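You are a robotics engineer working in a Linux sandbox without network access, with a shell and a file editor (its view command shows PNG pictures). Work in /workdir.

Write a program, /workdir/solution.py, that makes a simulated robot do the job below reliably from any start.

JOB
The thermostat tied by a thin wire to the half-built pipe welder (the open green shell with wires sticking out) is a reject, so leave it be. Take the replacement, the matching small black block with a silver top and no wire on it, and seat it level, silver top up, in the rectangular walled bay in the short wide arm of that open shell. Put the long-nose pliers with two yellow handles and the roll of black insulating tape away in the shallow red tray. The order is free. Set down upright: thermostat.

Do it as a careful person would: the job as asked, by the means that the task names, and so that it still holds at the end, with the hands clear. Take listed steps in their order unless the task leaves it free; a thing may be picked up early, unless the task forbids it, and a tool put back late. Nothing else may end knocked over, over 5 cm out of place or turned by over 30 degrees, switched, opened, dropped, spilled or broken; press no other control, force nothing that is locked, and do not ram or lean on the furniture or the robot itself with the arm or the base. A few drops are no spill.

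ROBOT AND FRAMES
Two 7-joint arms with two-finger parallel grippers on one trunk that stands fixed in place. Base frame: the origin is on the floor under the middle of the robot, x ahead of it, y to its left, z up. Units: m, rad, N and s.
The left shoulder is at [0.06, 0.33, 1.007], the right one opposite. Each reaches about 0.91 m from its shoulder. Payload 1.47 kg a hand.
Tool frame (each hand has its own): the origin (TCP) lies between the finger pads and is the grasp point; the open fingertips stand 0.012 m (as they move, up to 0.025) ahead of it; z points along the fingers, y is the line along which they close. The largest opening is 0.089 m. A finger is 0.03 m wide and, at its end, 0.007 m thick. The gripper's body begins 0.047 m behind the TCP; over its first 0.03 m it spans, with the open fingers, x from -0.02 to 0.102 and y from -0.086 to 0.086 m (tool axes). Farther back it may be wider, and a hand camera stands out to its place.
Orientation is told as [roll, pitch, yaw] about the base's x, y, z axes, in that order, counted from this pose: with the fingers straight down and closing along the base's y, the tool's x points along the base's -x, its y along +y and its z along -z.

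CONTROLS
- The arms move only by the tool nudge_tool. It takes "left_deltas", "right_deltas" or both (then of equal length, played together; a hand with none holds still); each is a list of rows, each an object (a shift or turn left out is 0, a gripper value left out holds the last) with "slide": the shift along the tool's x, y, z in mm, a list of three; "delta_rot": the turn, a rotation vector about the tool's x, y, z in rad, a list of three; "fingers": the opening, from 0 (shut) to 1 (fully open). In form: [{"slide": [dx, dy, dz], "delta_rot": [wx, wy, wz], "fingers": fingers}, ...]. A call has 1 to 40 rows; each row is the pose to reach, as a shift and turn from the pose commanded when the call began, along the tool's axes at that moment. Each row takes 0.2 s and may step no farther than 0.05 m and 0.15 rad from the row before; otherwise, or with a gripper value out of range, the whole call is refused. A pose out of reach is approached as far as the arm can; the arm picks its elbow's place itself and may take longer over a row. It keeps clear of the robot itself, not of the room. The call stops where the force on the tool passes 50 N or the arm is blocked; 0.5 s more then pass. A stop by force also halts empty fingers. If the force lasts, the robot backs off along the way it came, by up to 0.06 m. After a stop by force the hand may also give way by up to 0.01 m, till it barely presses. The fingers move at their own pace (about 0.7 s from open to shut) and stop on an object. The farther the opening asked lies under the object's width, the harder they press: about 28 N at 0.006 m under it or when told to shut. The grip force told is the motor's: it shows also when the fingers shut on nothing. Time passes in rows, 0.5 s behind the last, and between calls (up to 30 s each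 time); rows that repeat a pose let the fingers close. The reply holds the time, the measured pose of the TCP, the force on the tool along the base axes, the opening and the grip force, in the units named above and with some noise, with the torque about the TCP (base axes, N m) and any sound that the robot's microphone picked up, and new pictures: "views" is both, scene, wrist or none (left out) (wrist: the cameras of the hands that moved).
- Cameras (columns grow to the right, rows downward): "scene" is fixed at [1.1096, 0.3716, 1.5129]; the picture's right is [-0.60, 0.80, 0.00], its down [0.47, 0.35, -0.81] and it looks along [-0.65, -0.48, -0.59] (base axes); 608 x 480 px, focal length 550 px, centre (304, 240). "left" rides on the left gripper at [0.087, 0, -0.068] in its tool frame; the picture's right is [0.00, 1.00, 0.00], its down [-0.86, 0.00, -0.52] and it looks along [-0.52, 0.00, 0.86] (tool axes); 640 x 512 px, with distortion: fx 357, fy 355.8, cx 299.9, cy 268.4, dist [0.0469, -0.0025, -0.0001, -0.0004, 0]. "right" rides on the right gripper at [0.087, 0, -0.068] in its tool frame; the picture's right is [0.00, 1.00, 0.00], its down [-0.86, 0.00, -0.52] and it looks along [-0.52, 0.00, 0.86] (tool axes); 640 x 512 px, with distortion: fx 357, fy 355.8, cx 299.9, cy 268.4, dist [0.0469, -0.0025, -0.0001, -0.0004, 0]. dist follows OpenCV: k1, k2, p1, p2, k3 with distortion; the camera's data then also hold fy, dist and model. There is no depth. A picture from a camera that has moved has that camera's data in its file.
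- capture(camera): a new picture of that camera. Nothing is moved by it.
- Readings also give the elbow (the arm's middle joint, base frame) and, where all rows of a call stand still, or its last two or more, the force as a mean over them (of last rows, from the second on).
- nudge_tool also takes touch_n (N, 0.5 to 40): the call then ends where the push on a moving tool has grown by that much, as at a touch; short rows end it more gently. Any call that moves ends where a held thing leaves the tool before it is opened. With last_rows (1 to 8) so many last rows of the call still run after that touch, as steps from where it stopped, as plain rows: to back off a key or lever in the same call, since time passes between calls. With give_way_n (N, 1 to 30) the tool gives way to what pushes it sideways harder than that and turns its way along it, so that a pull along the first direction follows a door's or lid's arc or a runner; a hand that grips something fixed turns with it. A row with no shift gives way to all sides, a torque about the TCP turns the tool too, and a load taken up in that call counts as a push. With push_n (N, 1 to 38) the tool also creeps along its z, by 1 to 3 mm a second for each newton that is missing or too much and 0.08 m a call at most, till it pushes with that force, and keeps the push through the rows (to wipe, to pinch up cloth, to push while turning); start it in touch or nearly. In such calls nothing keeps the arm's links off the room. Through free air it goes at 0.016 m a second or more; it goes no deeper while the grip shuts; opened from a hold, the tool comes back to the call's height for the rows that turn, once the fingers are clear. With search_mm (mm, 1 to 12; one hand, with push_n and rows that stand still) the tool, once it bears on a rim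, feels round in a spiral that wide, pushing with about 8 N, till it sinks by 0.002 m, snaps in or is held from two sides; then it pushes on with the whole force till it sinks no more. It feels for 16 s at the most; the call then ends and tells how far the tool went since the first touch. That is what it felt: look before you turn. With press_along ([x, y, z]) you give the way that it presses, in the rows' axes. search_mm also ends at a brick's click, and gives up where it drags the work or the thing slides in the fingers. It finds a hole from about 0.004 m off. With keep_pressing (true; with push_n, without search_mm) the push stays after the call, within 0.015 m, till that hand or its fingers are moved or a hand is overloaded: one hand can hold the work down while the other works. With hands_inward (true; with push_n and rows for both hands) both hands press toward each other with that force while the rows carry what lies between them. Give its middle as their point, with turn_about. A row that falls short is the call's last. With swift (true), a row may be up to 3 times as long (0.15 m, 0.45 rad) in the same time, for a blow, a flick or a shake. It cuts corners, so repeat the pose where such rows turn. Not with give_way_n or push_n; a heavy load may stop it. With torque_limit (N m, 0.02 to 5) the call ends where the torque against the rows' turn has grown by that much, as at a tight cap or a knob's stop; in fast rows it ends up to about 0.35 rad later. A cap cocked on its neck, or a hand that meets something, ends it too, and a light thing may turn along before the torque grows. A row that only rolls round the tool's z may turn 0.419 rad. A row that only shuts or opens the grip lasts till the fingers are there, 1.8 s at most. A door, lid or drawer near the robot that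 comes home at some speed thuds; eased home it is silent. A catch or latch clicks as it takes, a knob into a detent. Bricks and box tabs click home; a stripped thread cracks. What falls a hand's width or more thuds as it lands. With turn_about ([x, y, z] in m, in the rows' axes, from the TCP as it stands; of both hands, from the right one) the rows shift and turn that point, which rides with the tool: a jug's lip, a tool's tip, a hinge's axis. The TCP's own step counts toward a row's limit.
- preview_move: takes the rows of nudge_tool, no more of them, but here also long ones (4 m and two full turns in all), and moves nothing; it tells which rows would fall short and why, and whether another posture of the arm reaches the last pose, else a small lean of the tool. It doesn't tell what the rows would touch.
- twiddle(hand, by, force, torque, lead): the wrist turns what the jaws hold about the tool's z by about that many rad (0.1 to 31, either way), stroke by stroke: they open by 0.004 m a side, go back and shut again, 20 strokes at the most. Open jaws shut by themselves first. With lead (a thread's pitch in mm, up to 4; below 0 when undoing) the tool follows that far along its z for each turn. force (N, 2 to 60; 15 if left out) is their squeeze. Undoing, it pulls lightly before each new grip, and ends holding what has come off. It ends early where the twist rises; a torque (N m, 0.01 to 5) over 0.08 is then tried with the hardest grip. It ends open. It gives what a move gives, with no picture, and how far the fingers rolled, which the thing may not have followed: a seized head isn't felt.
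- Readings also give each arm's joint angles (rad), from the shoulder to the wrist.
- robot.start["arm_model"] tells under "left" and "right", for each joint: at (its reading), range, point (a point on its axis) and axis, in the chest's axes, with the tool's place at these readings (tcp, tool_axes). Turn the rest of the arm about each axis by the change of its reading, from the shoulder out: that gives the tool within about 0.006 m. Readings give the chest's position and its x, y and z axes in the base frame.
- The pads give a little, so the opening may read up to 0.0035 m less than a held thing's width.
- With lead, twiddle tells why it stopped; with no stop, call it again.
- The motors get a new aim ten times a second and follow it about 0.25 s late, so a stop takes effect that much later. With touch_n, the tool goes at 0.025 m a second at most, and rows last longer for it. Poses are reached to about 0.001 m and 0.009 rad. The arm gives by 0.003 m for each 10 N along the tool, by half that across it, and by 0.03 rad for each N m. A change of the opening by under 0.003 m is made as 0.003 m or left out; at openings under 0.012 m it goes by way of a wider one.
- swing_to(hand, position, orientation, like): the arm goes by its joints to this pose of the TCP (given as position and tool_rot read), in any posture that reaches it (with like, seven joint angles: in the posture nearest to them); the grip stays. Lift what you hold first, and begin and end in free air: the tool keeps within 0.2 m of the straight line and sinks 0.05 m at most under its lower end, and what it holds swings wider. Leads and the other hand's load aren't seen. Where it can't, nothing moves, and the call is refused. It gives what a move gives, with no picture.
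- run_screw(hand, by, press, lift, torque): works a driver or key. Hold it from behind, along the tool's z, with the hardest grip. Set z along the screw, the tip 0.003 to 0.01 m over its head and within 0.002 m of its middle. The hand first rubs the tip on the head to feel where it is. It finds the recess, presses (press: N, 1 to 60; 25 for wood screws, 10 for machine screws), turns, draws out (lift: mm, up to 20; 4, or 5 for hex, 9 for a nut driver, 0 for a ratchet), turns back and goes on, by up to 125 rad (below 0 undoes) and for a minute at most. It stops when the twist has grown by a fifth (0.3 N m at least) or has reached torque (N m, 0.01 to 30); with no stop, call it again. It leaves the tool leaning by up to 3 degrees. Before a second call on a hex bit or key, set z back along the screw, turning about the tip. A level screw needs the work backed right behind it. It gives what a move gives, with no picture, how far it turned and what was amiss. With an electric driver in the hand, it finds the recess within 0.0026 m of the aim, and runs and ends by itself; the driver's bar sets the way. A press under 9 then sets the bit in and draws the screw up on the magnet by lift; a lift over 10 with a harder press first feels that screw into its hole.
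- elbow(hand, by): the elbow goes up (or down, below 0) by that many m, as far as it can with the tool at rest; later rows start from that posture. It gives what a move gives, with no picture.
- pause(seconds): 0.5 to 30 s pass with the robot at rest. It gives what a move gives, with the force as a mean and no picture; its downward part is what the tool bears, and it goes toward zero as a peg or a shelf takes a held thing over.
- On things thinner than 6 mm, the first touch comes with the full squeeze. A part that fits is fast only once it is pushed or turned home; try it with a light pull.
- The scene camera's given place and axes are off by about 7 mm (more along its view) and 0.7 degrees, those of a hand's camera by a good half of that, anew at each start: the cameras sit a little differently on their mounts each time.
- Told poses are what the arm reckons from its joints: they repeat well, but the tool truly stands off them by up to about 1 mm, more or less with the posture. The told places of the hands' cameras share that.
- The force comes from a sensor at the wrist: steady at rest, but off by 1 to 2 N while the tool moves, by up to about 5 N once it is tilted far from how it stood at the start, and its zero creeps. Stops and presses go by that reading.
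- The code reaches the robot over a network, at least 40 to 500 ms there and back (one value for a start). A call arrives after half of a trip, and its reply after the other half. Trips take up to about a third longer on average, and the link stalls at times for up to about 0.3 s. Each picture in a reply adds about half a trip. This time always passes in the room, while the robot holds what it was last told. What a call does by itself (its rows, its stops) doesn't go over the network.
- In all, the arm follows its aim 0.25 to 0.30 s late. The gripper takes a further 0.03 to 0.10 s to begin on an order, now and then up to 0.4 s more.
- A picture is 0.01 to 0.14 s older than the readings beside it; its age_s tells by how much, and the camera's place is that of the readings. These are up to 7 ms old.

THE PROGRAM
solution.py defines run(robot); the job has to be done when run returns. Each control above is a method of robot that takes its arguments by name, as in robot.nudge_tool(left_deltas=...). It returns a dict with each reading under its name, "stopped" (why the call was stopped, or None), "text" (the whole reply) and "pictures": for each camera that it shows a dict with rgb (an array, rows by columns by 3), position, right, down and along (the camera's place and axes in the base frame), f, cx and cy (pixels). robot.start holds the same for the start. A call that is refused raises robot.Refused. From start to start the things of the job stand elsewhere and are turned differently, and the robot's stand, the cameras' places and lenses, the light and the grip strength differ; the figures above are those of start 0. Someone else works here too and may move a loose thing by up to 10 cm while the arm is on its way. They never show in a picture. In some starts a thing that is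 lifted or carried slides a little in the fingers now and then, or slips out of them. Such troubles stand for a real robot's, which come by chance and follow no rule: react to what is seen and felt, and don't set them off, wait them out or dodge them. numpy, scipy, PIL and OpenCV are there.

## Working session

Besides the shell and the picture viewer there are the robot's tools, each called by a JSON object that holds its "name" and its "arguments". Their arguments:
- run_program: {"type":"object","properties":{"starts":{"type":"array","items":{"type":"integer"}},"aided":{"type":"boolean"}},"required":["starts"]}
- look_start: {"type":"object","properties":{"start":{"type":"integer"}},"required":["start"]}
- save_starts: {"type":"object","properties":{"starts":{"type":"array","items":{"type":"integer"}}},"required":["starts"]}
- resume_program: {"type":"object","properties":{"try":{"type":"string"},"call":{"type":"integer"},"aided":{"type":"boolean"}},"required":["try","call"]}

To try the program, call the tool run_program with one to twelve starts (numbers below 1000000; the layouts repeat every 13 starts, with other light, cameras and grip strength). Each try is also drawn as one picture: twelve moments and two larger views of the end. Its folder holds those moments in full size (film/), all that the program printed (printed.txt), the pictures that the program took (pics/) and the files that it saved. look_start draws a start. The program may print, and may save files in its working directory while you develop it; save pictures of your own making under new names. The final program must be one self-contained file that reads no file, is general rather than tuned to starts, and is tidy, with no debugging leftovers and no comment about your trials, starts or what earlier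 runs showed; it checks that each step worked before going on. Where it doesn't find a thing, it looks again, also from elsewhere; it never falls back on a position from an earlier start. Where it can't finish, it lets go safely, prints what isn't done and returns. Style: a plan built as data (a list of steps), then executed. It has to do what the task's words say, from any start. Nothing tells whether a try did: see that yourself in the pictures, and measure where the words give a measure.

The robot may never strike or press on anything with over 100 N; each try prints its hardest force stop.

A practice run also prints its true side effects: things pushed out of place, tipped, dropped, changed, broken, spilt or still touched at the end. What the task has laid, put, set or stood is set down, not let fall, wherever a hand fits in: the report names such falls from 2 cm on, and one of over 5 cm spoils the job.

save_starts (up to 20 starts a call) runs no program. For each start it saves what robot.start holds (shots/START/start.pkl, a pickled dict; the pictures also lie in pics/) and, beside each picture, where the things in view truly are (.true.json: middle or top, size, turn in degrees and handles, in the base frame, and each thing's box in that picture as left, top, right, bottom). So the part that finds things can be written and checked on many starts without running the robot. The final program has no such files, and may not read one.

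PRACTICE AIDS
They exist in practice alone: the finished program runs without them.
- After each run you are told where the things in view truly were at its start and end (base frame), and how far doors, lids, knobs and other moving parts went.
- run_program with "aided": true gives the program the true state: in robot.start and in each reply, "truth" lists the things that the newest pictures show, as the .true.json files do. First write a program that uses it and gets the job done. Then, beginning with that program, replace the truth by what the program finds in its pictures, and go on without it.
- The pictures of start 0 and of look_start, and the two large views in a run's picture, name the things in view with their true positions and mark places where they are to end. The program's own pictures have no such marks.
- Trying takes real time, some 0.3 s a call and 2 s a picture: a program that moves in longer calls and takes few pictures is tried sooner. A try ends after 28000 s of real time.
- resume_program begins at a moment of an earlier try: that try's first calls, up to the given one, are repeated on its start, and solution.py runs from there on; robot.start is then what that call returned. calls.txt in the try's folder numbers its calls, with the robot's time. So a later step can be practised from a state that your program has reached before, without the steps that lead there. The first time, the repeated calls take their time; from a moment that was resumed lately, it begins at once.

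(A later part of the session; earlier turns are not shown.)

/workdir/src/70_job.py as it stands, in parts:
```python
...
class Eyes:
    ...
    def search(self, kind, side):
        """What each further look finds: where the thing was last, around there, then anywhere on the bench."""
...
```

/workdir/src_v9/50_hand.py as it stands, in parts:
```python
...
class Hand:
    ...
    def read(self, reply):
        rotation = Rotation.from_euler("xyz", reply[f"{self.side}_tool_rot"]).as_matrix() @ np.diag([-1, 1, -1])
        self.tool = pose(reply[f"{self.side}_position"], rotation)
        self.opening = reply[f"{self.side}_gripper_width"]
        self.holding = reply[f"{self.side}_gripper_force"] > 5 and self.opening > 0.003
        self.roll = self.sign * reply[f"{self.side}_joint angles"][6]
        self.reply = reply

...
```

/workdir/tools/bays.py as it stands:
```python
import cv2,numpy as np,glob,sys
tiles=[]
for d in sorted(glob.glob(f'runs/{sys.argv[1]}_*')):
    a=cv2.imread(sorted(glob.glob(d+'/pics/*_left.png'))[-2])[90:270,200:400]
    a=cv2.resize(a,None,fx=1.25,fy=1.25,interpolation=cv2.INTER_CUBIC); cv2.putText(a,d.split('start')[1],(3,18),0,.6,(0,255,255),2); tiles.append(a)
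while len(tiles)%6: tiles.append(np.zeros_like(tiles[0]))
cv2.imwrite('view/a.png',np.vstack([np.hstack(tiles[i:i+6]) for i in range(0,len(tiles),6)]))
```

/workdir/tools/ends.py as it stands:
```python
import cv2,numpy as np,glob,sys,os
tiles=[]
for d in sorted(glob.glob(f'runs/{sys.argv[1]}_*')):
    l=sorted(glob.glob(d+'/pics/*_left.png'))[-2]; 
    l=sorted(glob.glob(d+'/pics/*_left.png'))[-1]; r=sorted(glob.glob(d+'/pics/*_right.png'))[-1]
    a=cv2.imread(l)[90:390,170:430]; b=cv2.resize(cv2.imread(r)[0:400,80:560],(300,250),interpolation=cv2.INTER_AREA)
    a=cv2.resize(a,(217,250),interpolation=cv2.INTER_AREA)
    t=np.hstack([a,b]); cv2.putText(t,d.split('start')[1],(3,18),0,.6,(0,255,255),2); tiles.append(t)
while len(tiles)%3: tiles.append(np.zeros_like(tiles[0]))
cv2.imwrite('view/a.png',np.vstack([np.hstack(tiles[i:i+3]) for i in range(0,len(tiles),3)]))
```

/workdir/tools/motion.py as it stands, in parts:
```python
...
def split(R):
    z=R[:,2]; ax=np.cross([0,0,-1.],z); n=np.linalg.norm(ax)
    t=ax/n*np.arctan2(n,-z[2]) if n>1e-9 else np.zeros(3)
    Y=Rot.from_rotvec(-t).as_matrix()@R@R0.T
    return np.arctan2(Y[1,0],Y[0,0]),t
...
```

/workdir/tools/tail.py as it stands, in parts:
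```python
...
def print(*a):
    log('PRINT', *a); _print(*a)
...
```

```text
truly, at the end (base frame, m): spare thermostat middle [0.581, 0.23, 0.817], turned 102.0 degrees; thermostat bay of the half-built welder top [0.582, 0.229, 0.802], turned -73.0 degrees; long-nose pliers middle [0.761, -0.157, 0.809], turned -148.0 degrees; thermostat tray middle [0.767, -0.176, 0.815], turned -90.0 degrees; insulating tape middle [0.799, -0.197, 0.813], turned 157.0 degrees; bubble wrap middle [0.594, 0.496, 0.813], its own corners [[0.598, 0.451, 0.819], [0.562, 0.519, 0.822], [0.555, 0.514, 0.808], [0.592, 0.451, 0.808]], 39% lying open; wrapped heating plate middle [0.595, 0.504, 0.811], turned 118.0 degrees; taped sheet of dot stickers middle [0.537, 0.41, 0.768], its own corners [[0.527, 0.43, 0.748], [0.527, 0.39, 0.748], [0.548, 0.39, 0.788], [0.548, 0.43, 0.788]], 53% lying open; bubble wrap middle [0.588, 0.322, 0.82], its own corners [[0.592, 0.369, 0.817], [0.612, 0.295, 0.827], [0.63, 0.283, 0.826], [0.6, 0.365, 0.809]], 44% lying open; steel stand foot middle [0.622, 0.423, 0.809], turned -63.0 degrees; rubber band middle [0.591, 0.295, 0.822]; wide sleeve middle [0.643, 0.394, 0.801], turned -33.0 degrees; half-built pipe welder middle [0.589, 0.222, 0.82], turned -73.0 degrees; taped sheet of dot stickers middle [0.532, 0.305, 0.754], its own corners [[0.518, 0.34, 0.72], [0.518, 0.27, 0.72], [0.548, 0.27, 0.788], [0.548, 0.34, 0.788]], 46% lying open; flat heat sink middle [0.668, 0.458, 0.808], turned 36.0 degrees; short lead sleeve middle [0.619, 0.255, 0.829], turned -23.0 degrees
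truly, parts that move: long-nose pliers moving arm turns from 0 (shut) to -14 (open) degrees: 0 at the start, -14 to 0 on the way, 0 at the end; finished welder dial turns from 0 (shut) to 240 (open) degrees: 0 at the start, 0 to 0 on the way, 0 at the end
seat the spare thermostat in the shell's bay: the thermostat is no longer where it was; looking again
done: seat the spare thermostat in the shell's bay
done: put the insulating tape in the red tray
done: put the long-nose pliers in the red tray
done: leave the red tray where it stood

start 524: the program ran to its end; ended at 338 s after 119 calls; force stops 0; side effects: none; picture: runs/057_start524/film.png
truly, at the start (base frame, m): spare thermostat middle [0.66, 0.03, 0.815], turned 73.0 degrees; thermostat bay of the half-built welder top [0.632, 0.279, 0.802], turned -73.0 degrees; long-nose pliers middle [0.692, -0.028, 0.805], turned -178.0 degrees; thermostat tray middle [0.818, -0.122, 0.817], turned -91.0 degrees; insulating tape middle [0.676, -0.203, 0.809], turned -59.0 degrees; cord brown core middle [0.661, 0.257, 0.822]; black lamp link middle [0.655, 0.281, 0.813]; short red lamp lead middle [0.665, 0.297, 0.826]; half-built pipe welder middle [0.639, 0.272, 0.82], turned -73.0 degrees; short lead sleeve middle [0.669, 0.305, 0.829], turned -23.0 degrees; rubber band middle [0.641, 0.345, 0.822]; long red lamp lead middle [0.702, 0.266, 0.825]; cord blue core middle [0.709, 0.247, 0.823]; cord grommet middle [0.716, 0.156, 0.808], turned -76.0 degrees; splice sleeve middle [0.718, 0.263, 0.827], turned -23.0 degrees; bubble wrap middle [0.638, 0.372, 0.82], its own corners [[0.642, 0.419, 0.817], [0.662, 0.345, 0.827], [0.68, 0.333, 0.826], [0.65, 0.415, 0.809]], 44% lying open
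truly, at the end (base frame, m): spare thermostat middle [0.632, 0.279, 0.817], turned 101.0 degrees; thermostat bay of the half-built welder top [0.632, 0.279, 0.802], turned -73.0 degrees; long-nose pliers middle [0.811, -0.107, 0.809], turned -148.0 degrees; thermostat tray middle [0.818, -0.123, 0.815], turned -91.0 degrees; insulating tape middle [0.855, -0.141, 0.813], turned -45.0 degrees; bubble wrap middle [0.638, 0.372, 0.82], its own corners [[0.642, 0.419, 0.817], [0.662, 0.345, 0.827], [0.68, 0.333, 0.826], [0.65, 0.415, 0.809]], 44% lying open; taped sheet of dot stickers middle [0.587, 0.46, 0.768], its own corners [[0.577, 0.48, 0.748], [0.577, 0.44, 0.748], [0.598, 0.44, 0.788], [0.598, 0.48, 0.788]], 53% lying open; rubber band middle [0.641, 0.345, 0.822]; taped sheet of dot stickers middle [0.582, 0.355, 0.754], its own corners [[0.568, 0.39, 0.72], [0.568, 0.32, 0.72], [0.598, 0.32, 0.788], [0.598, 0.39, 0.788]], 46% lying open; half-built pipe welder middle [0.639, 0.272, 0.82], turned -73.0 degrees; short lead sleeve middle [0.669, 0.305, 0.829], turned -23.0 degrees; short red lamp lead middle [0.665, 0.297, 0.826]; black lamp link middle [0.655, 0.281, 0.813]; cord brown core middle [0.671, 0.257, 0.824]; thermostat capillary middle [0.703, 0.313, 0.823]; solder wire middle [0.744, 0.475, 0.82]
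truly, parts that move: long-nose pliers moving arm turns from 0 (shut) to -14 (open) degrees: 0 at the start, -14 to 0 on the way, 0 at the end
seat the spare thermostat in the shell's bay: the left arm stopped in row 6 (left hand): the held thing left the tool; the commanded pose is now the measured one; looking again
seat the spare thermostat in the shell's bay: the left arm stopped in row 6 (left hand): the held thing left the tool; the commanded pose is now the measured one; looking again
put the long-nose pliers in the red tray: the pair of pliers is sliding out of the fingers; looking again
put the long-nose pliers in the red tray: the right arm stopped in row 7 (right hand): the held thing left the tool; the commanded pose is now the measured one; looking again
done: seat the spare thermostat in the shell's bay
done: put the insulating tape in the red tray
done: put the long-nose pliers in the red tray
done: leave the red tray where it stood

start 525: the program ran to its end; ended at 251 s after 82 calls; force stops 0; side effects: none; picture: runs/057_start525/film.png
truly, at the start (base frame, m): spare thermostat middle [0.547, -0.008, 0.815], turned -51.0 degrees; thermostat bay of the half-built welder top [0.532, 0.229, 0.802], turned -73.0 degrees; long-nose pliers middle [0.592, -0.078, 0.805], turned -178.0 degrees; thermostat tray middle [0.718, -0.172, 0.817], turned -91.0 degrees; insulating tape middle [0.563, -0.238, 0.809], turned -92.0 degrees; cord brown core middle [0.561, 0.207, 0.822]; short red lamp lead middle [0.564, 0.248, 0.826]; black lamp link middle [0.555, 0.231, 0.813]; short lead sleeve middle [0.569, 0.255, 0.829], turned -23.0 degrees; half-built pipe welder middle [0.539, 0.222, 0.82], turned -73.0 degrees; long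 red lamp lead middle [0.602, 0.216, 0.825]; cord blue core middle [0.609, 0.197, 0.823]; rubber band middle [0.541, 0.295, 0.822]; splice sleeve middle [0.618, 0.213, 0.827], turned -23.0 degrees; thermostat capillary middle [0.603, 0.263, 0.823]; bubble wrap middle [0.538, 0.322, 0.82], its own corners [[0.542, 0.369, 0.817], [0.562, 0.295, 0.827], [0.58, 0.283, 0.826], [0.55, 0.365, 0.809]], 44% lying open
truly, at the end (base frame, m): spare thermostat middle [0.532, 0.227, 0.817], turned -77.0 degrees; thermostat bay of the half-built welder top [0.532, 0.229, 0.802], turned -73.0 degrees; long-nose pliers middle [0.722, -0.18, 0.809], turned 152.0 degrees; thermostat tray middle [0.718, -0.172, 0.815], turned -91.0 degrees; insulating tape middle [0.754, -0.157, 0.813], turned -62.0 degrees; bubble wrap middle [0.544, 0.497, 0.813], its own corners [[0.548, 0.451, 0.819], [0.512, 0.519, 0.822], [0.505, 0.514, 0.808], [0.542, 0.451, 0.808]], 39% lying open; bubble wrap middle [0.538, 0.322, 0.82], its own corners [[0.542, 0.369, 0.817], [0.562, 0.295, 0.827], [0.58, 0.283, 0.826], [0.55, 0.365, 0.809]], 44% lying open; steel stand foot middle [0.572, 0.423, 0.809], turned -63.0 degrees; taped sheet of dot stickers middle [0.487, 0.411, 0.768], its own corners [[0.477, 0.431, 0.748], [0.477, 0.391, 0.748], [0.498, 0.391, 0.788], [0.498, 0.431, 0.788]], 53% lying open; rubber band middle [0.541, 0.295, 0.822]; wide sleeve middle [0.593, 0.394, 0.801], turned -33.0 degrees; flat heat sink middle [0.618, 0.458, 0.808], turned 36.0 degrees; half-built pipe welder middle [0.539, 0.222, 0.82], turned -73.0 degrees; smoothing paddle middle [0.616, 0.474, 0.82], turned 44.0 degrees; solder wire middle [0.644, 0.425, 0.82]; bossed heat sink middle [0.633, 0.424, 0.809], turned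 45.0 degrees
truly, parts that move: long-nose pliers moving arm turns from 0 (shut) to -14 (open) degrees: 0 at the start, -14 to 0 on the way, 0 at the end
seat the spare thermostat in the shell's bay: the left arm stopped in row 6 (left hand): the held thing left the tool; the commanded pose is now the measured one; looking again
done: seat the spare thermostat in the shell's bay
done: put the insulating tape in the red tray
done: put the long-nose pliers in the red tray
done: leave the red tray where it stood

start 527: the program ran to its end; ended at 665 s after 210 calls; force stops 0; side effects: none; picture: runs/057_start527/film.png
truly, at the start (base frame, m): spare thermostat middle [0.633, -0.05, 0.815], turned 75.0 degrees; thermostat bay of the half-built welder top [0.582, 0.179, 0.802], turned -73.0 degrees; long-nose pliers middle [0.731, -0.138, 0.805], turned -4.0 degrees; thermostat tray middle [0.768, -0.224, 0.817], turned -92.0 degrees; insulating tape middle [0.602, -0.255, 0.809], turned -144.0 degrees; cord brown core middle [0.611, 0.157, 0.822]; short red lamp lead middle [0.614, 0.197, 0.826]; half-built pipe welder middle [0.589, 0.172, 0.82], turned -73.0 degrees; finished welder flex middle [0.705, -0.397, 0.805]; rubber band middle [0.591, 0.245, 0.822]; short lead sleeve middle [0.619, 0.205, 0.829], turned -23.0 degrees; bubble wrap middle [0.588, 0.272, 0.82], its own corners [[0.592, 0.319, 0.817], [0.612, 0.245, 0.827], [0.63, 0.233, 0.826], [0.6, 0.315, 0.809]], 44% lying open; long red lamp lead middle [0.652, 0.166, 0.825]; cord blue core middle [0.659, 0.147, 0.823]; splice sleeve middle [0.668, 0.163, 0.827], turned -23.0 degrees; thermostat capillary middle [0.653, 0.213, 0.823]
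truly, at the end (base frame, m): spare thermostat middle [0.586, 0.098, 0.817], turned 92.0 degrees; thermostat bay of the half-built welder top [0.589, 0.095, 0.802], turned -88.0 degrees; long-nose pliers middle [0.762, -0.223, 0.809], turned -31.0 degrees; thermostat tray middle [0.769, -0.225, 0.815], turned -92.0 degrees; insulating tape middle [0.73, -0.242, 0.813], turned 151.0 degrees; rubber band middle [0.607, 0.383, 0.835]; bubble wrap middle [0.594, 0.447, 0.813], its own corners [[0.598, 0.4, 0.818], [0.562, 0.47, 0.822], [0.555, 0.465, 0.808], [0.592, 0.401, 0.807]], 39% lying open; wrapped heating plate middle [0.595, 0.454, 0.811], turned 118.0 degrees; bubble wrap middle [0.622, 0.39, 0.836], its own corners [[0.66, 0.415, 0.832], [0.586, 0.39, 0.826], [0.568, 0.411, 0.836], [0.655, 0.427, 0.843]], 47% lying open; steel stand foot middle [0.622, 0.373, 0.809], turned -63.0 degrees; wide sleeve middle [0.643, 0.344, 0.801], turned -32.0 degrees; taped sheet of dot stickers middle [0.532, 0.255, 0.754], its own corners [[0.518, 0.29, 0.72], [0.518, 0.22, 0.72], [0.548, 0.22, 0.788], [0.548, 0.29, 0.788]], 46% lying open; solder wire middle [0.693, 0.376, 0.811]; finished welder flex middle [0.706, -0.397, 0.804]; wide sleeve middle [0.675, 0.249, 0.801], turned -131.0 degrees; thermostat middle [0.666, 0.209, 0.815], turned -47.0 degrees
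truly, parts that move: long-nose pliers moving arm turns from 0 (shut) to -14 (open) degrees: 0 at the start, -14 to 0 on the way, 0 at the end; wire stripping pliers moving arm turns from 0 (shut) to -9 (open) degrees: 0 at the start, 0 to 0 on the way, 0 at the end
seat the spare thermostat in the shell's bay: the left arm stopped in row 6 (left hand): the held thing left the tool; the commanded pose is now the measured one; looking again
put the long-nose pliers in the red tray: the right arm stopped in row 7 (right hand): the held thing left the tool; the commanded pose is now the measured one; looking again
put the long-nose pliers in the red tray: the fingers met something beside the pair of pliers; looking again
put the long-nose pliers in the red tray: the fingers met something beside the pair of pliers; looking again
put the long-nose pliers in the red tray: the fingers met something beside the pair of pliers; looking again
put the long-nose pliers in the red tray: the fingers met something beside the pair of pliers; looking again
put the long-nose pliers in the red tray: the fingers met something beside the pair of pliers; looking again
put the long-nose pliers in the red tray: the fingers met something beside the pair of pliers; looking again
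put the long-nose pliers in the red tray: the fingers met something beside the pair of pliers; looking again
put the long-nose pliers in the red tray: the fingers met something beside the pair of pliers; looking again
put the long-nose pliers in the red tray: the pair of pliers has slipped in the fingers; looking again
put the long-nose pliers in the red tray: the fingers met something beside the pair of pliers; looking again
done: seat the spare thermostat in the shell's bay
done: put the insulating tape in the red tray
done: put the long-nose pliers in the red tray
done: leave the red tray where it stood

start 528: the program ran to its end; ended at 334 s after 100 calls; force stops 0; side effects: none; picture: runs/057_start528/film.png
truly, at the start (base frame, m): spare thermostat middle [0.578, -0.063, 0.815], turned 166.0 degrees; thermostat bay of the half-built welder top [0.582, 0.179, 0.802], turned -73.0 degrees; long-nose pliers middle [0.642, -0.128, 0.805], turned -178.0 degrees; thermostat tray middle [0.779, -0.251, 0.819], turned -79.0 degrees; insulating tape middle [0.62, -0.349, 0.81], turned 102.0 degrees; cord brown core middle [0.611, 0.157, 0.822]; short red lamp lead middle [0.614, 0.197, 0.826]; half-built pipe welder middle [0.589, 0.172, 0.82], turned -73.0 degrees; rubber band middle [0.591, 0.245, 0.822]; short lead sleeve middle [0.619, 0.205, 0.829], turned -23.0 degrees; bubble wrap middle [0.588, 0.272, 0.82], its own corners [[0.592, 0.319, 0.817], [0.612, 0.245, 0.827], [0.63, 0.233, 0.826], [0.6, 0.315, 0.809]], 44% lying open; long-nose pliers moving arm middle [0.615, -0.15, 0.805], turned to 0.0 degrees (shut 0.0, open -14.0); long red lamp lead middle [0.652, 0.166, 0.825]; cord blue core middle [0.659, 0.147, 0.823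]; splice sleeve middle [0.668, 0.163, 0.827], turned -23.0 degrees; thermostat capillary middle [0.653, 0.213, 0.823]
truly, at the end (base frame, m): spare thermostat middle [0.581, 0.18, 0.817], turned 104.0 degrees; thermostat bay of the half-built welder top [0.582, 0.179, 0.802], turned -73.0 degrees; long-nose pliers middle [0.782, -0.27, 0.809], turned 165.0 degrees; thermostat tray middle [0.778, -0.268, 0.815], turned -77.0 degrees; insulating tape middle [0.819, -0.245, 0.814], turned 109.0 degrees; bubble wrap middle [0.594, 0.446, 0.813], its own corners [[0.598, 0.401, 0.819], [0.562, 0.469, 0.822], [0.555, 0.464, 0.808], [0.592, 0.401, 0.808]], 39% lying open; taped sheet of dot stickers middle [0.537, 0.36, 0.768], its own corners [[0.527, 0.38, 0.748], [0.527, 0.34, 0.748], [0.548, 0.34, 0.788], [0.548, 0.38, 0.788]], 53% lying open; steel stand foot middle [0.622, 0.373, 0.809], turned -63.0 degrees; bubble wrap middle [0.588, 0.272, 0.82], its own corners [[0.592, 0.319, 0.817], [0.612, 0.245, 0.827], [0.63, 0.233, 0.826], [0.6, 0.315, 0.809]], 44% lying open; rubber band middle [0.591, 0.245, 0.822]; flat heat sink middle [0.668, 0.408, 0.808], turned 36.0 degrees; wide sleeve middle [0.643, 0.344, 0.801], turned -33.0 degrees; smoothing paddle middle [0.666, 0.424, 0.82], turned 44.0 degrees; solder wire middle [0.694, 0.375, 0.82]; bossed heat sink middle [0.683, 0.374, 0.809], turned 45.0 degrees; taped sheet of dot stickers middle [0.532, 0.255, 0.754], its own corners [[0.518, 0.29, 0.72], [0.518, 0.22, 0.72], [0.548, 0.22, 0.788], [0.548, 0.29, 0.788]], 46% lying open
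truly, parts that move: long-nose pliers moving arm turns from 0 (shut) to -14 (open) degrees: 0 at the start, -14 to 0 on the way, 0 at the end; finished welder dial turns from 0 (shut) to 240 (open) degrees: 0 at the start, 0 to 0 on the way, 0 at the end
put the insulating tape in the red tray: the tray is no longer where it was; looking again
put the insulating tape in the red tray: the tray is no longer where it was; looking again
put the long-nose pliers in the red tray: the right arm stopped in row 8 (right hand): the held thing left the tool; the commanded pose is now the measured one; looking again
done: seat the spare thermostat in the shell's bay
done: put the insulating tape in the red tray
done: put the long-nose pliers in the red tray
done: leave the red tray where it stood

start 529: the program ran to its end; ended at 245 s after 76 calls; force stops 0; side effects: none; picture: runs/057_start529/film.png
truly, at the start (base frame, m): spare thermostat middle [0.58, -0.03, 0.815], turned -165.0 degrees; thermostat bay of the half-built welder top [0.582, 0.229, 0.802], turned -73.0 degrees; long-nose pliers middle [0.642, -0.078, 0.805], turned -178.0 degrees; thermostat tray middle [0.778, -0.219, 0.82], turned -14.0 degrees; insulating tape middle [0.599, -0.28, 0.809], turned 18.0 degrees; long-nose pliers moving arm middle [0.615, -0.1, 0.805], turned to 0.0 degrees (shut 0.0, open -14.0); cord brown core middle [0.611, 0.207, 0.822]; short red lamp lead middle [0.615, 0.247, 0.826]; half-built pipe welder middle [0.589, 0.222, 0.82], turned -73.0 degrees; short lead sleeve middle [0.619, 0.255, 0.829], turned -23.0 degrees; rubber band middle [0.591, 0.295, 0.822]; long red lamp lead middle [0.652, 0.216, 0.825]; cord blue core middle [0.659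, 0.197, 0.823]; bubble wrap middle [0.588, 0.322, 0.82], its own corners [[0.592, 0.369, 0.817], [0.612, 0.295, 0.827], [0.63, 0.283, 0.826], [0.6, 0.365, 0.809]], 44% lying open; finished welder flex middle [0.706, -0.349, 0.808]; splice sleeve middle [0.668, 0.213, 0.827], turned -23.0 degrees
truly, at the end (base frame, m): spare thermostat middle [0.581, 0.231, 0.817], turned 103.0 degrees; thermostat bay of the half-built welder top [0.582, 0.229, 0.802], turned -73.0 degrees; taped sheet of dot stickers middle [0.537, 0.41, 0.768], its own corners [[0.527, 0.43, 0.748], [0.527, 0.39, 0.748], [0.548, 0.39, 0.788], [0.548, 0.43, 0.788]], 53% lying open; bubble wrap middle [0.588, 0.322, 0.82], its own corners [[0.592, 0.369, 0.817], [0.612, 0.295, 0.827], [0.63, 0.283, 0.826], [0.6, 0.365, 0.809]], 44% lying open; rubber band middle [0.591, 0.295, 0.822]; half-built pipe welder middle [0.589, 0.222, 0.82], turned -73.0 degrees; taped sheet of dot stickers middle [0.532, 0.305, 0.754], its own corners [[0.518, 0.34, 0.72], [0.518, 0.27, 0.72], [0.548, 0.27, 0.788], [0.548, 0.34, 0.788]], 46% lying open; short lead sleeve middle [0.619, 0.255, 0.829], turned -23.0 degrees; short red lamp lead middle [0.615, 0.247, 0.826]; solder wire middle [0.694, 0.425, 0.82]; black lamp link middle [0.605, 0.231, 0.813]; meter mode key middle [0.724, 0.362, 0.858], slid to -0.0 (shut 0.0, open 0.002); thermostat capillary middle [0.653, 0.263, 0.823]; meter hold key middle [0.74, 0.369, 0.858], slid to -0.0 (shut 0.0, open 0.002); thin sleeve middle [0.694, 0.36, 0.802], turned -97.0 degrees; cord brown core middle [0.621, 0.207, 0.824]
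truly, parts that move: long-nose pliers moving arm turns from 0 (shut) to -14 (open) degrees: 0 at the start, -14 to 0 on the way, 0 at the end; meter mode key slides from 0 (shut) to 2 (open) mm: -0 at the start, -0 to -0 on the way, -0 at the end; finished welder dial turns from 0 (shut) to 240 (open) degrees: 0 at the start, 0 to 0 on the way, 0 at the end; meter hold key slides from 0 (shut) to 2 (open) mm: -0 at the start, -0 to -0 on the way, -0 at the end
done: seat the spare thermostat in the shell's bay
done: put the insulating tape in the red tray
done: put the long-nose pliers in the red tray
done: leave the red tray where it stood

start 530: the program ran to its end; ended at 234 s after 78 calls; force stops 0; side effects: none; picture: runs/057_start530/film.png
truly, at the start (base frame, m): spare thermostat middle [0.657, 0.002, 0.815], turned -28.0 degrees; thermostat bay of the half-built welder top [0.632, 0.229, 0.802], turned -73.0 degrees; long-nose pliers middle [0.746, -0.066, 0.805], turned 174.0 degrees; thermostat tray middle [0.849, -0.18, 0.819], turned 104.0 degrees; insulating tape middle [0.63, -0.216, 0.809], turned 73.0 degrees; long-nose pliers moving arm middle [0.716, -0.084, 0.805], turned to 0.0 degrees (shut 0.0, open -14.0); cord brown core middle [0.661, 0.207, 0.822]; finished welder flex middle [0.757, -0.345, 0.805]; short red lamp lead middle [0.665, 0.247, 0.826]; half-built pipe welder middle [0.639, 0.222, 0.82], turned -73.0 degrees; short lead sleeve middle [0.669, 0.255, 0.829], turned -23.0 degrees
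truly, at the end (base frame, m): spare thermostat middle [0.631, 0.228, 0.817], turned -78.0 degrees; thermostat bay of the half-built welder top [0.632, 0.229, 0.802], turned -73.0 degrees; long-nose pliers middle [0.841, -0.16, 0.81], turned -141.0 degrees; thermostat tray middle [0.849, -0.181, 0.816], turned 104.0 degrees; insulating tape middle [0.894, -0.179, 0.815], turned 73.0 degrees; bubble wrap middle [0.644, 0.496, 0.813], its own corners [[0.648, 0.451, 0.819], [0.612, 0.519, 0.822], [0.605, 0.514, 0.808], [0.642, 0.451, 0.808]], 39% lying open; taped sheet of dot stickers middle [0.587, 0.41, 0.768], its own corners [[0.577, 0.43, 0.748], [0.577, 0.39, 0.748], [0.598, 0.39, 0.788], [0.598, 0.43, 0.788]], 53% lying open; bubble wrap middle [0.638, 0.322, 0.82], its own corners [[0.642, 0.369, 0.817], [0.662, 0.295, 0.827], [0.68, 0.283, 0.826], [0.65, 0.365, 0.809]], 44% lying open; rubber band middle [0.641, 0.295, 0.822]; steel stand foot middle [0.672, 0.423, 0.809], turned -63.0 degrees; taped sheet of dot stickers middle [0.582, 0.305, 0.754], its own corners [[0.568, 0.34, 0.72], [0.568, 0.27, 0.72], [0.598, 0.27, 0.788], [0.598, 0.34, 0.788]], 46% lying open; half-built pipe welder middle [0.639, 0.222, 0.82], turned -73.0 degrees; wide sleeve middle [0.693, 0.394, 0.801], turned -33.0 degrees; short lead sleeve middle [0.669, 0.255, 0.829], turned -23.0 degrees; short red lamp lead middle [0.665, 0.247, 0.826]; flat heat sink middle [0.718, 0.458, 0.808], turned 36.0 degrees
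truly, parts that move: long-nose pliers moving arm turns from 0 (shut) to -14 (open) degrees: 0 at the start, -14 to 0 on the way, 0 at the end
done: seat the spare thermostat in the shell's bay
done: put the insulating tape in the red tray
done: put the long-nose pliers in the red tray
done: leave the red tray where it stood

start 531: the program ran to its end; ended at 241 s after 74 calls; force stops 0; side effects: none; picture: runs/057_start531/film.png
truly, at the start (base frame, m): spare thermostat middle [0.637, 0.009, 0.815], turned -112.0 degrees; thermostat bay of the half-built welder top [0.632, 0.229, 0.802], turned -73.0 degrees; long-nose pliers middle [0.738, -0.078, 0.805], turned -176.0 degrees; thermostat tray middle [0.819, -0.167, 0.817], turned -90.0 degrees; insulating tape middle [0.912, -0.503, 0.811], turned 15.0 degrees; cord brown core middle [0.661, 0.207, 0.822]; half-built pipe welder middle [0.639, 0.222, 0.82], turned -73.0 degrees; short red lamp lead middle [0.665, 0.247, 0.826]; rubber band middle [0.641, 0.295, 0.822]; short lead sleeve middle [0.669, 0.255, 0.829], turned -23.0 degrees; bubble wrap middle [0.638, 0.322, 0.82], its own corners [[0.642, 0.369, 0.817], [0.662, 0.295, 0.827], [0.68, 0.283, 0.826], [0.65, 0.365, 0.809]], 44% lying open
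truly, at the end (base frame, m): spare thermostat middle [0.631, 0.227, 0.817], turned -76.0 degrees; thermostat bay of the half-built welder top [0.632, 0.229, 0.802], turned -73.0 degrees; long-nose pliers middle [0.813, -0.152, 0.809], turned -148.0 degrees; thermostat tray middle [0.82, -0.169, 0.815], turned -89.0 degrees; insulating tape middle [0.866, -0.185, 0.813], turned 2.0 degrees; bubble wrap middle [0.644, 0.496, 0.813], its own corners [[0.648, 0.451, 0.819], [0.612, 0.519, 0.822], [0.605, 0.514, 0.808], [0.642, 0.451, 0.808]], 39% lying open; taped sheet of dot stickers middle [0.587, 0.41, 0.768], its own corners [[0.577, 0.43, 0.748], [0.577, 0.39, 0.748], [0.598, 0.39, 0.788], [0.598, 0.43, 0.788]], 53% lying open; bubble wrap middle [0.638, 0.322, 0.82], its own corners [[0.642, 0.369, 0.817], [0.662, 0.295, 0.827], [0.68, 0.283, 0.826], [0.65, 0.365, 0.809]], 44% lying open; rubber band middle [0.641, 0.295, 0.822]; steel stand foot middle [0.672, 0.423, 0.809], turned -63.0 degrees; taped sheet of dot stickers middle [0.582, 0.305, 0.754], its own corners [[0.568, 0.34, 0.72], [0.568, 0.27, 0.72], [0.598, 0.27, 0.788], [0.598, 0.34, 0.788]], 46% lying open; half-built pipe welder middle [0.639, 0.222, 0.82], turned -73.0 degrees; wide sleeve middle [0.693, 0.394, 0.801], turned -33.0 degrees; short lead sleeve middle [0.669, 0.255, 0.829], turned -23.0 degrees; short red lamp lead middle [0.665, 0.247, 0.826]; flat heat sink middle [0.718, 0.458, 0.808], turned 36.0 degrees
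truly, parts that move: long-nose pliers moving arm turns from 0 (shut) to -14 (open) degrees: 0 at the start, -14 to 0 on the way, 0 at the end; finished welder dial turns from 0 (shut) to 240 (open) degrees: 0 at the start, 0 to 0 on the way, 0 at the end
done: seat the spare thermostat in the shell's bay
done: put the insulating tape in the red tray
done: put the long-nose pliers in the red tray
done: leave the red tray where it stood

start 532: the program ran to its end; ended at 271 s after 95 calls; force stops 0; side effects: none; picture: runs/057_start532/film.png
truly, at the start (base frame, m): spare thermostat middle [0.627, -0.084, 0.815], turned 163.0 degrees; thermostat bay of the half-built welder top [0.632, 0.229, 0.802], turned -73.0 degrees; long-nose pliers middle [0.684, -0.035, 0.805], turned -176.0 degrees; thermostat tray middle [0.835, -0.197, 0.821], turned 20.0 degrees; insulating tape middle [0.651, -0.21, 0.809], turned 38.0 degrees; cord brown core middle [0.667, 0.21, 0.823]; half-built pipe welder middle [0.639, 0.222, 0.82], turned -73.0 degrees; rubber band middle [0.641, 0.295, 0.822]; short red lamp lead middle [0.665, 0.247, 0.826]; short lead sleeve middle [0.669, 0.255, 0.829], turned -23.0 degrees; bubble wrap middle [0.638, 0.322, 0.82], its own corners [[0.642, 0.369, 0.817], [0.662, 0.295, 0.827], [0.68, 0.283, 0.826], [0.65, 0.365, 0.809]], 44% lying open; taped sheet of dot stickers middle [0.582, 0.305, 0.754], its own corners [[0.568, 0.34, 0.72], [0.568, 0.27, 0.72], [0.598, 0.27, 0.788], [0.598, 0.34, 0.788]], 46% lying open; long red lamp lead middle [0.704, 0.224, 0.826]
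truly, at the end (base frame, m): spare thermostat middle [0.631, 0.23, 0.817], turned 103.0 degrees; thermostat bay of the half-built welder top [0.632, 0.229, 0.802], turned -73.0 degrees; long-nose pliers middle [0.84, -0.185, 0.81], turned 144.0 degrees; thermostat tray middle [0.835, -0.196, 0.816], turned 19.0 degrees; insulating tape middle [0.827, -0.241, 0.822], turned -10.0 degrees; rubber band middle [0.636, 0.521, 0.814]; bubble wrap middle [0.644, 0.496, 0.813], its own corners [[0.648, 0.451, 0.819], [0.612, 0.519, 0.822], [0.605, 0.514, 0.808], [0.642, 0.451, 0.808]], 39% lying open; taped sheet of dot stickers middle [0.587, 0.41, 0.768], its own corners [[0.577, 0.43, 0.748], [0.577, 0.39, 0.748], [0.598, 0.39, 0.788], [0.598, 0.43, 0.788]], 53% lying open; wrapped heating plate middle [0.645, 0.504, 0.811], turned 118.0 degrees; bubble wrap middle [0.638, 0.322, 0.82], its own corners [[0.642, 0.369, 0.817], [0.662, 0.295, 0.827], [0.68, 0.283, 0.826], [0.65, 0.365, 0.809]], 44% lying open; rubber band middle [0.641, 0.295, 0.822]; steel stand foot middle [0.672, 0.423, 0.809], turned -63.0 degrees; taped sheet of dot stickers middle [0.582, 0.305, 0.754], its own corners [[0.568, 0.34, 0.72], [0.568, 0.27, 0.72], [0.598, 0.27, 0.788], [0.598, 0.34, 0.788]], 46% lying open; half-built pipe welder middle [0.639, 0.222, 0.82], turned -73.0 degrees; flat heat sink middle [0.7, 0.535, 0.808], turned 45.0 degrees; short lead sleeve middle [0.669, 0.255, 0.829], turned -23.0 degrees
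truly, parts that move: long-nose pliers moving arm turns from 0 (shut) to -14 (open) degrees: 0 at the start, -14 to 0 on the way, 0 at the end
done: seat the spare thermostat in the shell's bay
done: put the insulating tape in the red tray
done: put the long-nose pliers in the red tray
done: leave the red tray where it stood
```

View /workdir/runs/057_start527/film.png

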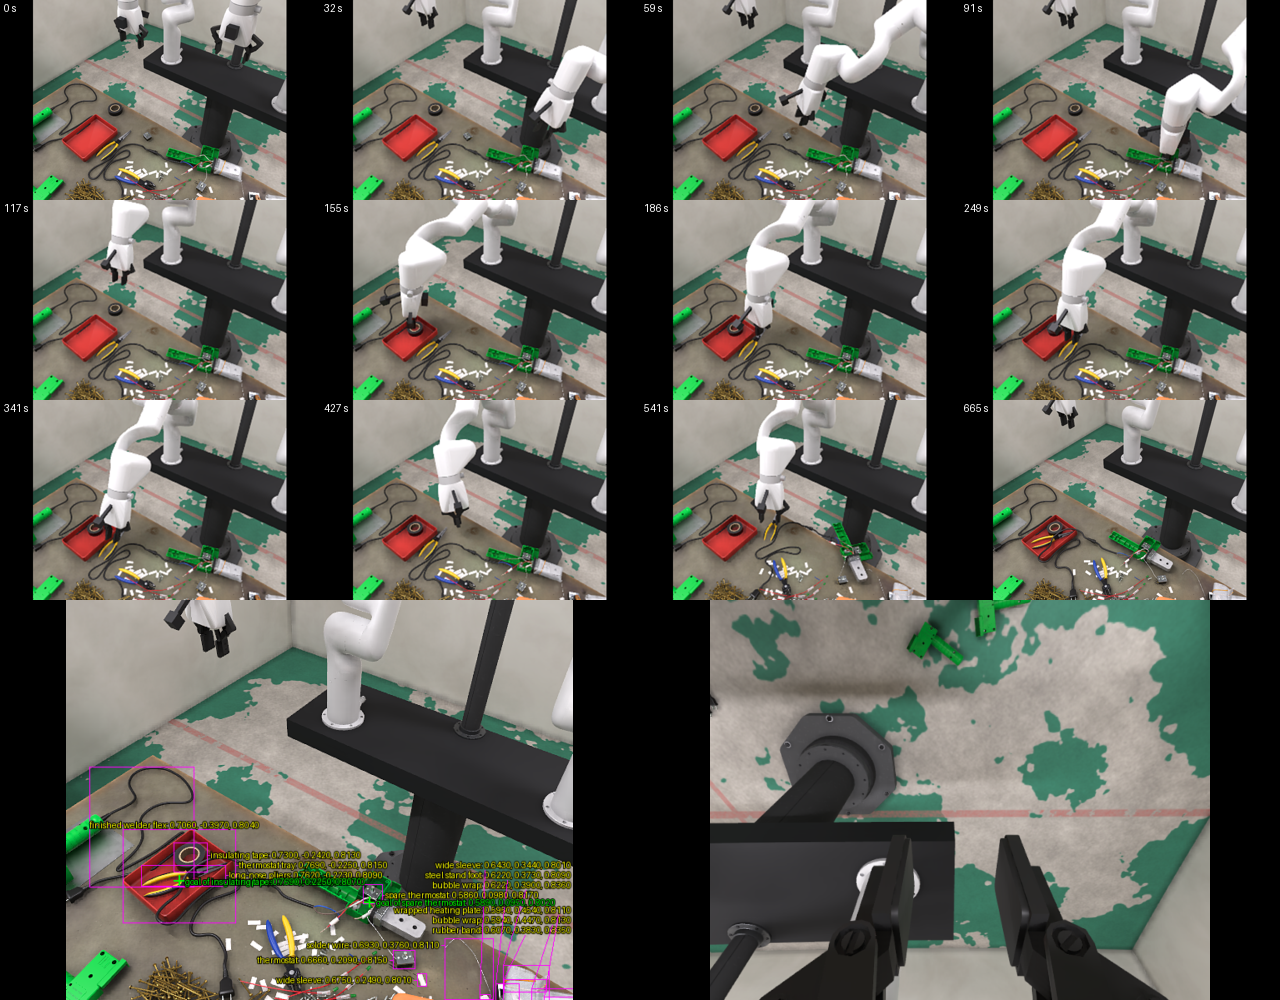

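```bash
cd /workdir && ls runs/057_start527/pics | grep png | tr '\n' ' '; python tools/ends.py 057 && cp view/a.png view/ends057.png && python tools/bays.py 057 && cp view/a.png view/bays057.png; sed -n 1,45p runs/057_start527/calls.txt | tr '\n' ';'
```

```text
000_left.png 000_right.png 000_scene.png 003_right.png 007_left.png 008_left.png 010_left.png 012_left.png 017_left.png 019_left.png 020_left.png 022_left.png 023_left.png 028_left.png 030_left.png 039_left.png 041_left.png 043_left.png 046_right.png 047_right.png 049_right.png 054_right.png 056_right.png 061_right.png 063_right.png 066_right.png 067_right.png 068_right.png 069_right.png 071_right.png 072_right.png 079_right.png 082_right.png 083_right.png 084_right.png 085_right.png 090_right.png 091_right.png 092_right.png 094_right.png 099_right.png 100_right.png 101_right.png 102_right.png 107_right.png 108_right.png 109_right.png 110_right.png 115_right.png 116_right.png 117_right.png 118_right.png 123_right.png 124_right.png 125_right.png 126_right.png 131_right.png 132_right.png 133_right.png 134_right.png 139_right.png 140_right.png 141_right.png 142_right.png 145_left.png 146_left.png 147_left.png 149_right.png 150_right.png 152_right.png 153_right.png 154_right.png 155_right.png 156_right.png 161_right.png 167_right.png 168_right.png 169_right.png 170_right.png 171_right.png 176_right.png 177_right.png 178_right.png 179_right.png 185_right.png 191_right.png 192_right.png 193_right.png 194_right.png 201_right.png 203_right.png 204_right.png 205_right.png 206_right.png 211_right.png 212_right.png 213_right.png 214_right.png 221_right.png 222_right.png 226_right.png 228_right.png 230_right.png 232_right.png 233_right.png 234_right.png 236_right.png 238_left.png 239_left.png 240_left.png 241_left.png 242_left.png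 245_right.png 246_right.png 247_right.png 248_right.png 249_right.png 250_right.png 251_right.png 1 5.8 s nudge_tool;2 11.6 s nudge_tool;3 21.8 s nudge_tool;4 24.6 s nudge_tool;5 32.1 s nudge_tool;6 37.7 s nudge_tool;7 43.6 s nudge_tool;8 45.1 s nudge_tool;9 47.2 s nudge_tool;10 48.4 s nudge_tool;11 50.7 s nudge_tool;12 54.4 s nudge_tool;13 59.3 s nudge_tool;14 61.1 s nudge_tool;15 71.4 s nudge_tool;16 72.8 s nudge_tool;17 75.0 s nudge_tool;18 76.2 s nudge_tool;19 78.2 s nudge_tool;20 82.1 s nudge_tool;21 84.7 s nudge_tool;22 86.6 s nudge_tool;23 89.6 s nudge_tool;24 91.5 s nudge_tool;25 92.7 s nudge_tool;26 94.1 s nudge_tool;27 96.7 s nudge_tool;28 102.1 s nudge_tool;29 103.9 s nudge_tool;30 110.1 s nudge_tool;31 113.9 s nudge_tool;32 116.6 s nudge_tool;33 129.2 s nudge_tool;34 130.5 s nudge_tool;35 133.5 s nudge_tool;36 135.4 s nudge_tool;37 137.8 s nudge_tool;38 141.5 s nudge_tool;39 144.3 s nudge_tool;40 146.6 s nudge_tool;41 147.8 s nudge_tool;42 148.1 s capture;43 152.9 s pause;44 153.2 s capture;45 154.9 s nudge_tool;
```

```bash
cd /workdir && python - <<'E'
from PIL import Image, ImageDraw
ns=('071','072','079','083','085','110','156','161','167','169','179','185','192','194','201','204')
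W=Image.new('RGB',(1760,1408))
for i,n in enumerate(ns):
    im=Image.open(f'/workdir/runs/057_start527/pics/{n}_right.png').convert('RGB').resize((440,352)); ImageDraw.Draw(im).text((4,4),n,fill='yellow')
    W.paste(im,(440*(i%4),352*(i//4)))
W.save('/workdir/view/a.png')
E
```

```text
(no output)
```

View /workdir/view/a.png

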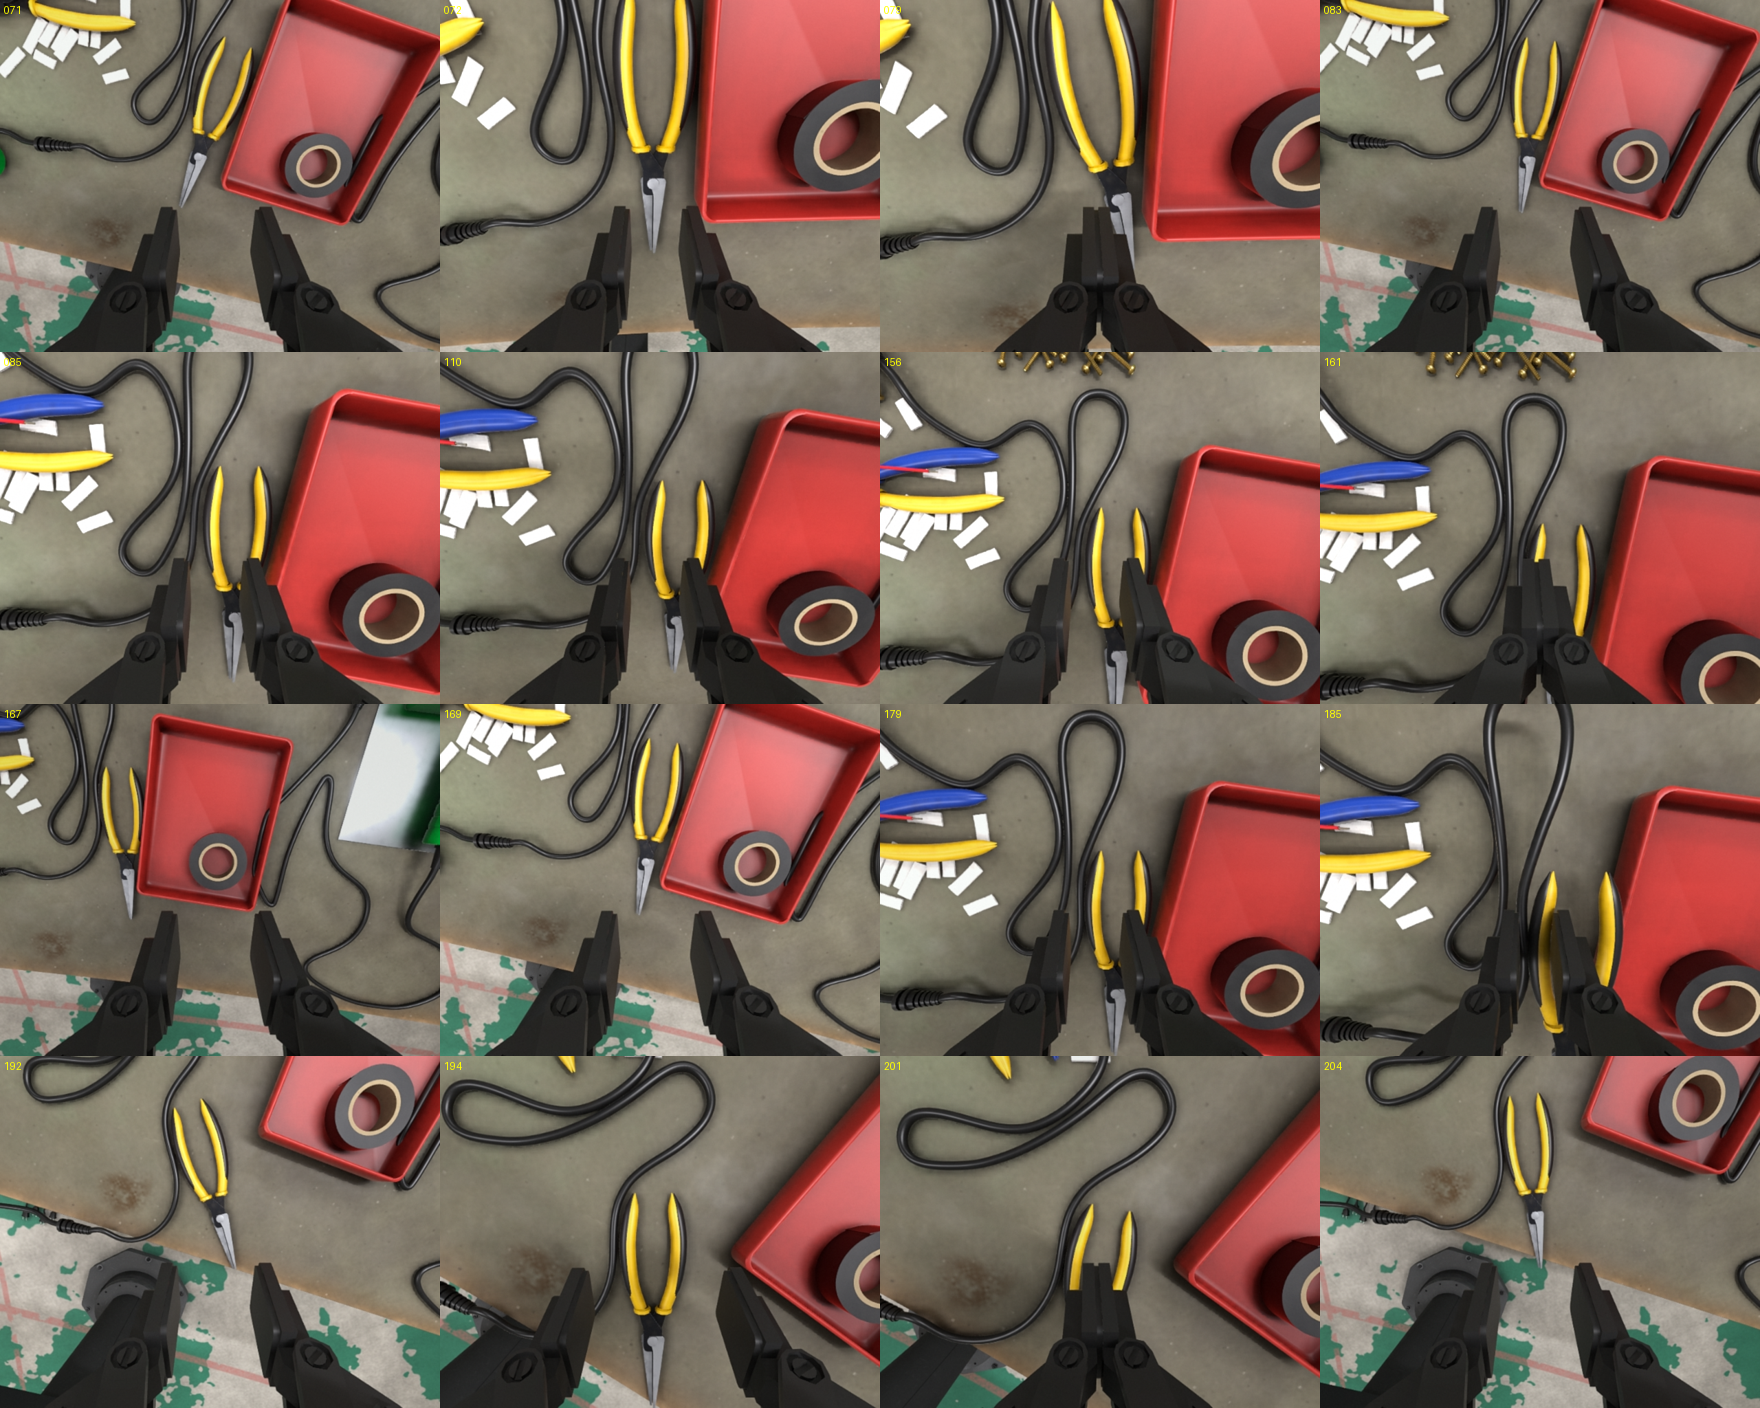

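```bash
cd /workdir && cat runs/057_start527/pics/185_right.json | head -c 600; echo; python - <<'E'
import glob,re,collections
D=collections.defaultdict(list)
for f in glob.glob('runs/*/log.txt'):
    L=open(f).read().split('\n')
    for i,l in enumerate(L):
        m=re.match(r'PLAN (pair of pliers|tape|thermostat) \w+ Bench .*open (\d+) .* tilt (\d+)>',l)
        if m:
            for k in L[i+1:i+14]:
                if k.startswith(('PRINT','PLAN','SET')): break
                g=re.search(r'n=1 .* w (0\.\d+) (\d+\.\d)',k)
                if g and float(g.group(2))>10:
                    D[(m.group(1),int(m.group(2)),'flat' if int(m.group(3))<30 or int(m.group(3))>150 else 'edge')].append(round(float(g.group(1))*1e3,1)); break
for k in sorted(D): print(k,sorted(D[k]))
n=0
for f in sorted(glob.glob('runs/*/log.txt')):
    for l in open(f):
        if l.startswith('PLAN DRAG'): print(f,l.strip()[:120])
E
sed -n '/^PLIERS_SIDE/,/^$/p' src/30_things.py; sed -n '/^def skin_points/,/^$/p' src/*.py; awk '{print}' runs/057_start527/calls.txt | sed -n '50,62p;128,160p' | cut -d' ' -f1,2 | tr '\n' ';'
```

```text
{"position": [0.8294, -0.1066, 0.9619], "right": [0.1276, -0.9919, 0.0002], "down": [-0.9627, -0.1238, 0.2409], "along": [-0.2389, -0.031, -0.9705], "f": 357.0, "cx": 299.9, "cy": 268.4, "fy": 355.8, "dist": [0.0469, -0.0025, -0.0001, -0.0004, 0], "model": "radial", "age_s": 0.1}
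('pair of pliers', 24, 'flat') [17.2, 17.3, 17.3, 17.3]
('pair of pliers', 25, 'flat') [12.8, 12.8, 12.8, 12.8]
('pair of pliers', 31, 'flat') [17.3, 17.3, 17.3, 17.3, 17.3, 17.3, 17.3, 17.3, 18.1, 19.6]
('tape', 74, 'edge') [59.8, 61.6]
('thermostat', 28, 'edge') [23.1, 23.2]
('thermostat', 35, 'edge') [23.1]
('thermostat', 35, 'flat') [22.9]
('thermostat', 36, 'edge') [28.8]
('thermostat', 43, 'edge') [30.5, 30.7]
('thermostat', 43, 'flat') [29.1, 29.3, 29.3]
runs/025_start10/log.txt PLAN DRAG thermostat [642.9 192.5 853.8 180.  -22.5] [-22.4 -66.6   0. ]
runs/025_start5/log.txt PLAN DRAG thermostat [535.8 189.9 849.2 180.  -67.5] [ -9.2 -82.5   0. ]
PLIERS_SIDE = [(-108, 13), (-100, 18), (-90, 21.5), (-70, 23.5), (-50, 20.5), (-30, 14), (-22, 14), (-20, 9.5),
               (-3, 8.7), (20, 6), (60, 1.5)]
PLIERS_EDGE = PLIERS_SIDE + mirrored(PLIERS_SIDE)[::-1]

def skin_points(kind):
    return np.vstack([middles for _, middles, _ in SKINS[kind]])

50 170.1;51 176.9;52 178.2;53 180.5;54 182.0;55 183.4;56 184.2;57 186.3;58 187.6;59 189.4;60 192.0;61 193.7;62 205.4;128 420.1;129 422.6;130 425.3;131 426.9;132 429.3;133 431.8;134 434.0;135 435.7;136 446.8;137 448.2;138 450.5;139 452.1;140 454.1;141 456.6;142 458.3;143 467.8;144 469.2;145 471.9;146 473.6;147 479.4;148 481.8;149 485.1;150 487.5;151 490.1;152 491.7;153 493.3;154 495.8;155 498.4;156 500.2;157 508.6;158 510.0;159 512.4;160 514.0;
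```

```bash
cd /workdir && cat > solution.py <<'E'
def run(robot):
    print([l for l in robot.start["text"].split("\n") if l.startswith(("right_position", "right_grip", "right_wrist_force", "stopped"))])
E
```

```text
(no output)
```

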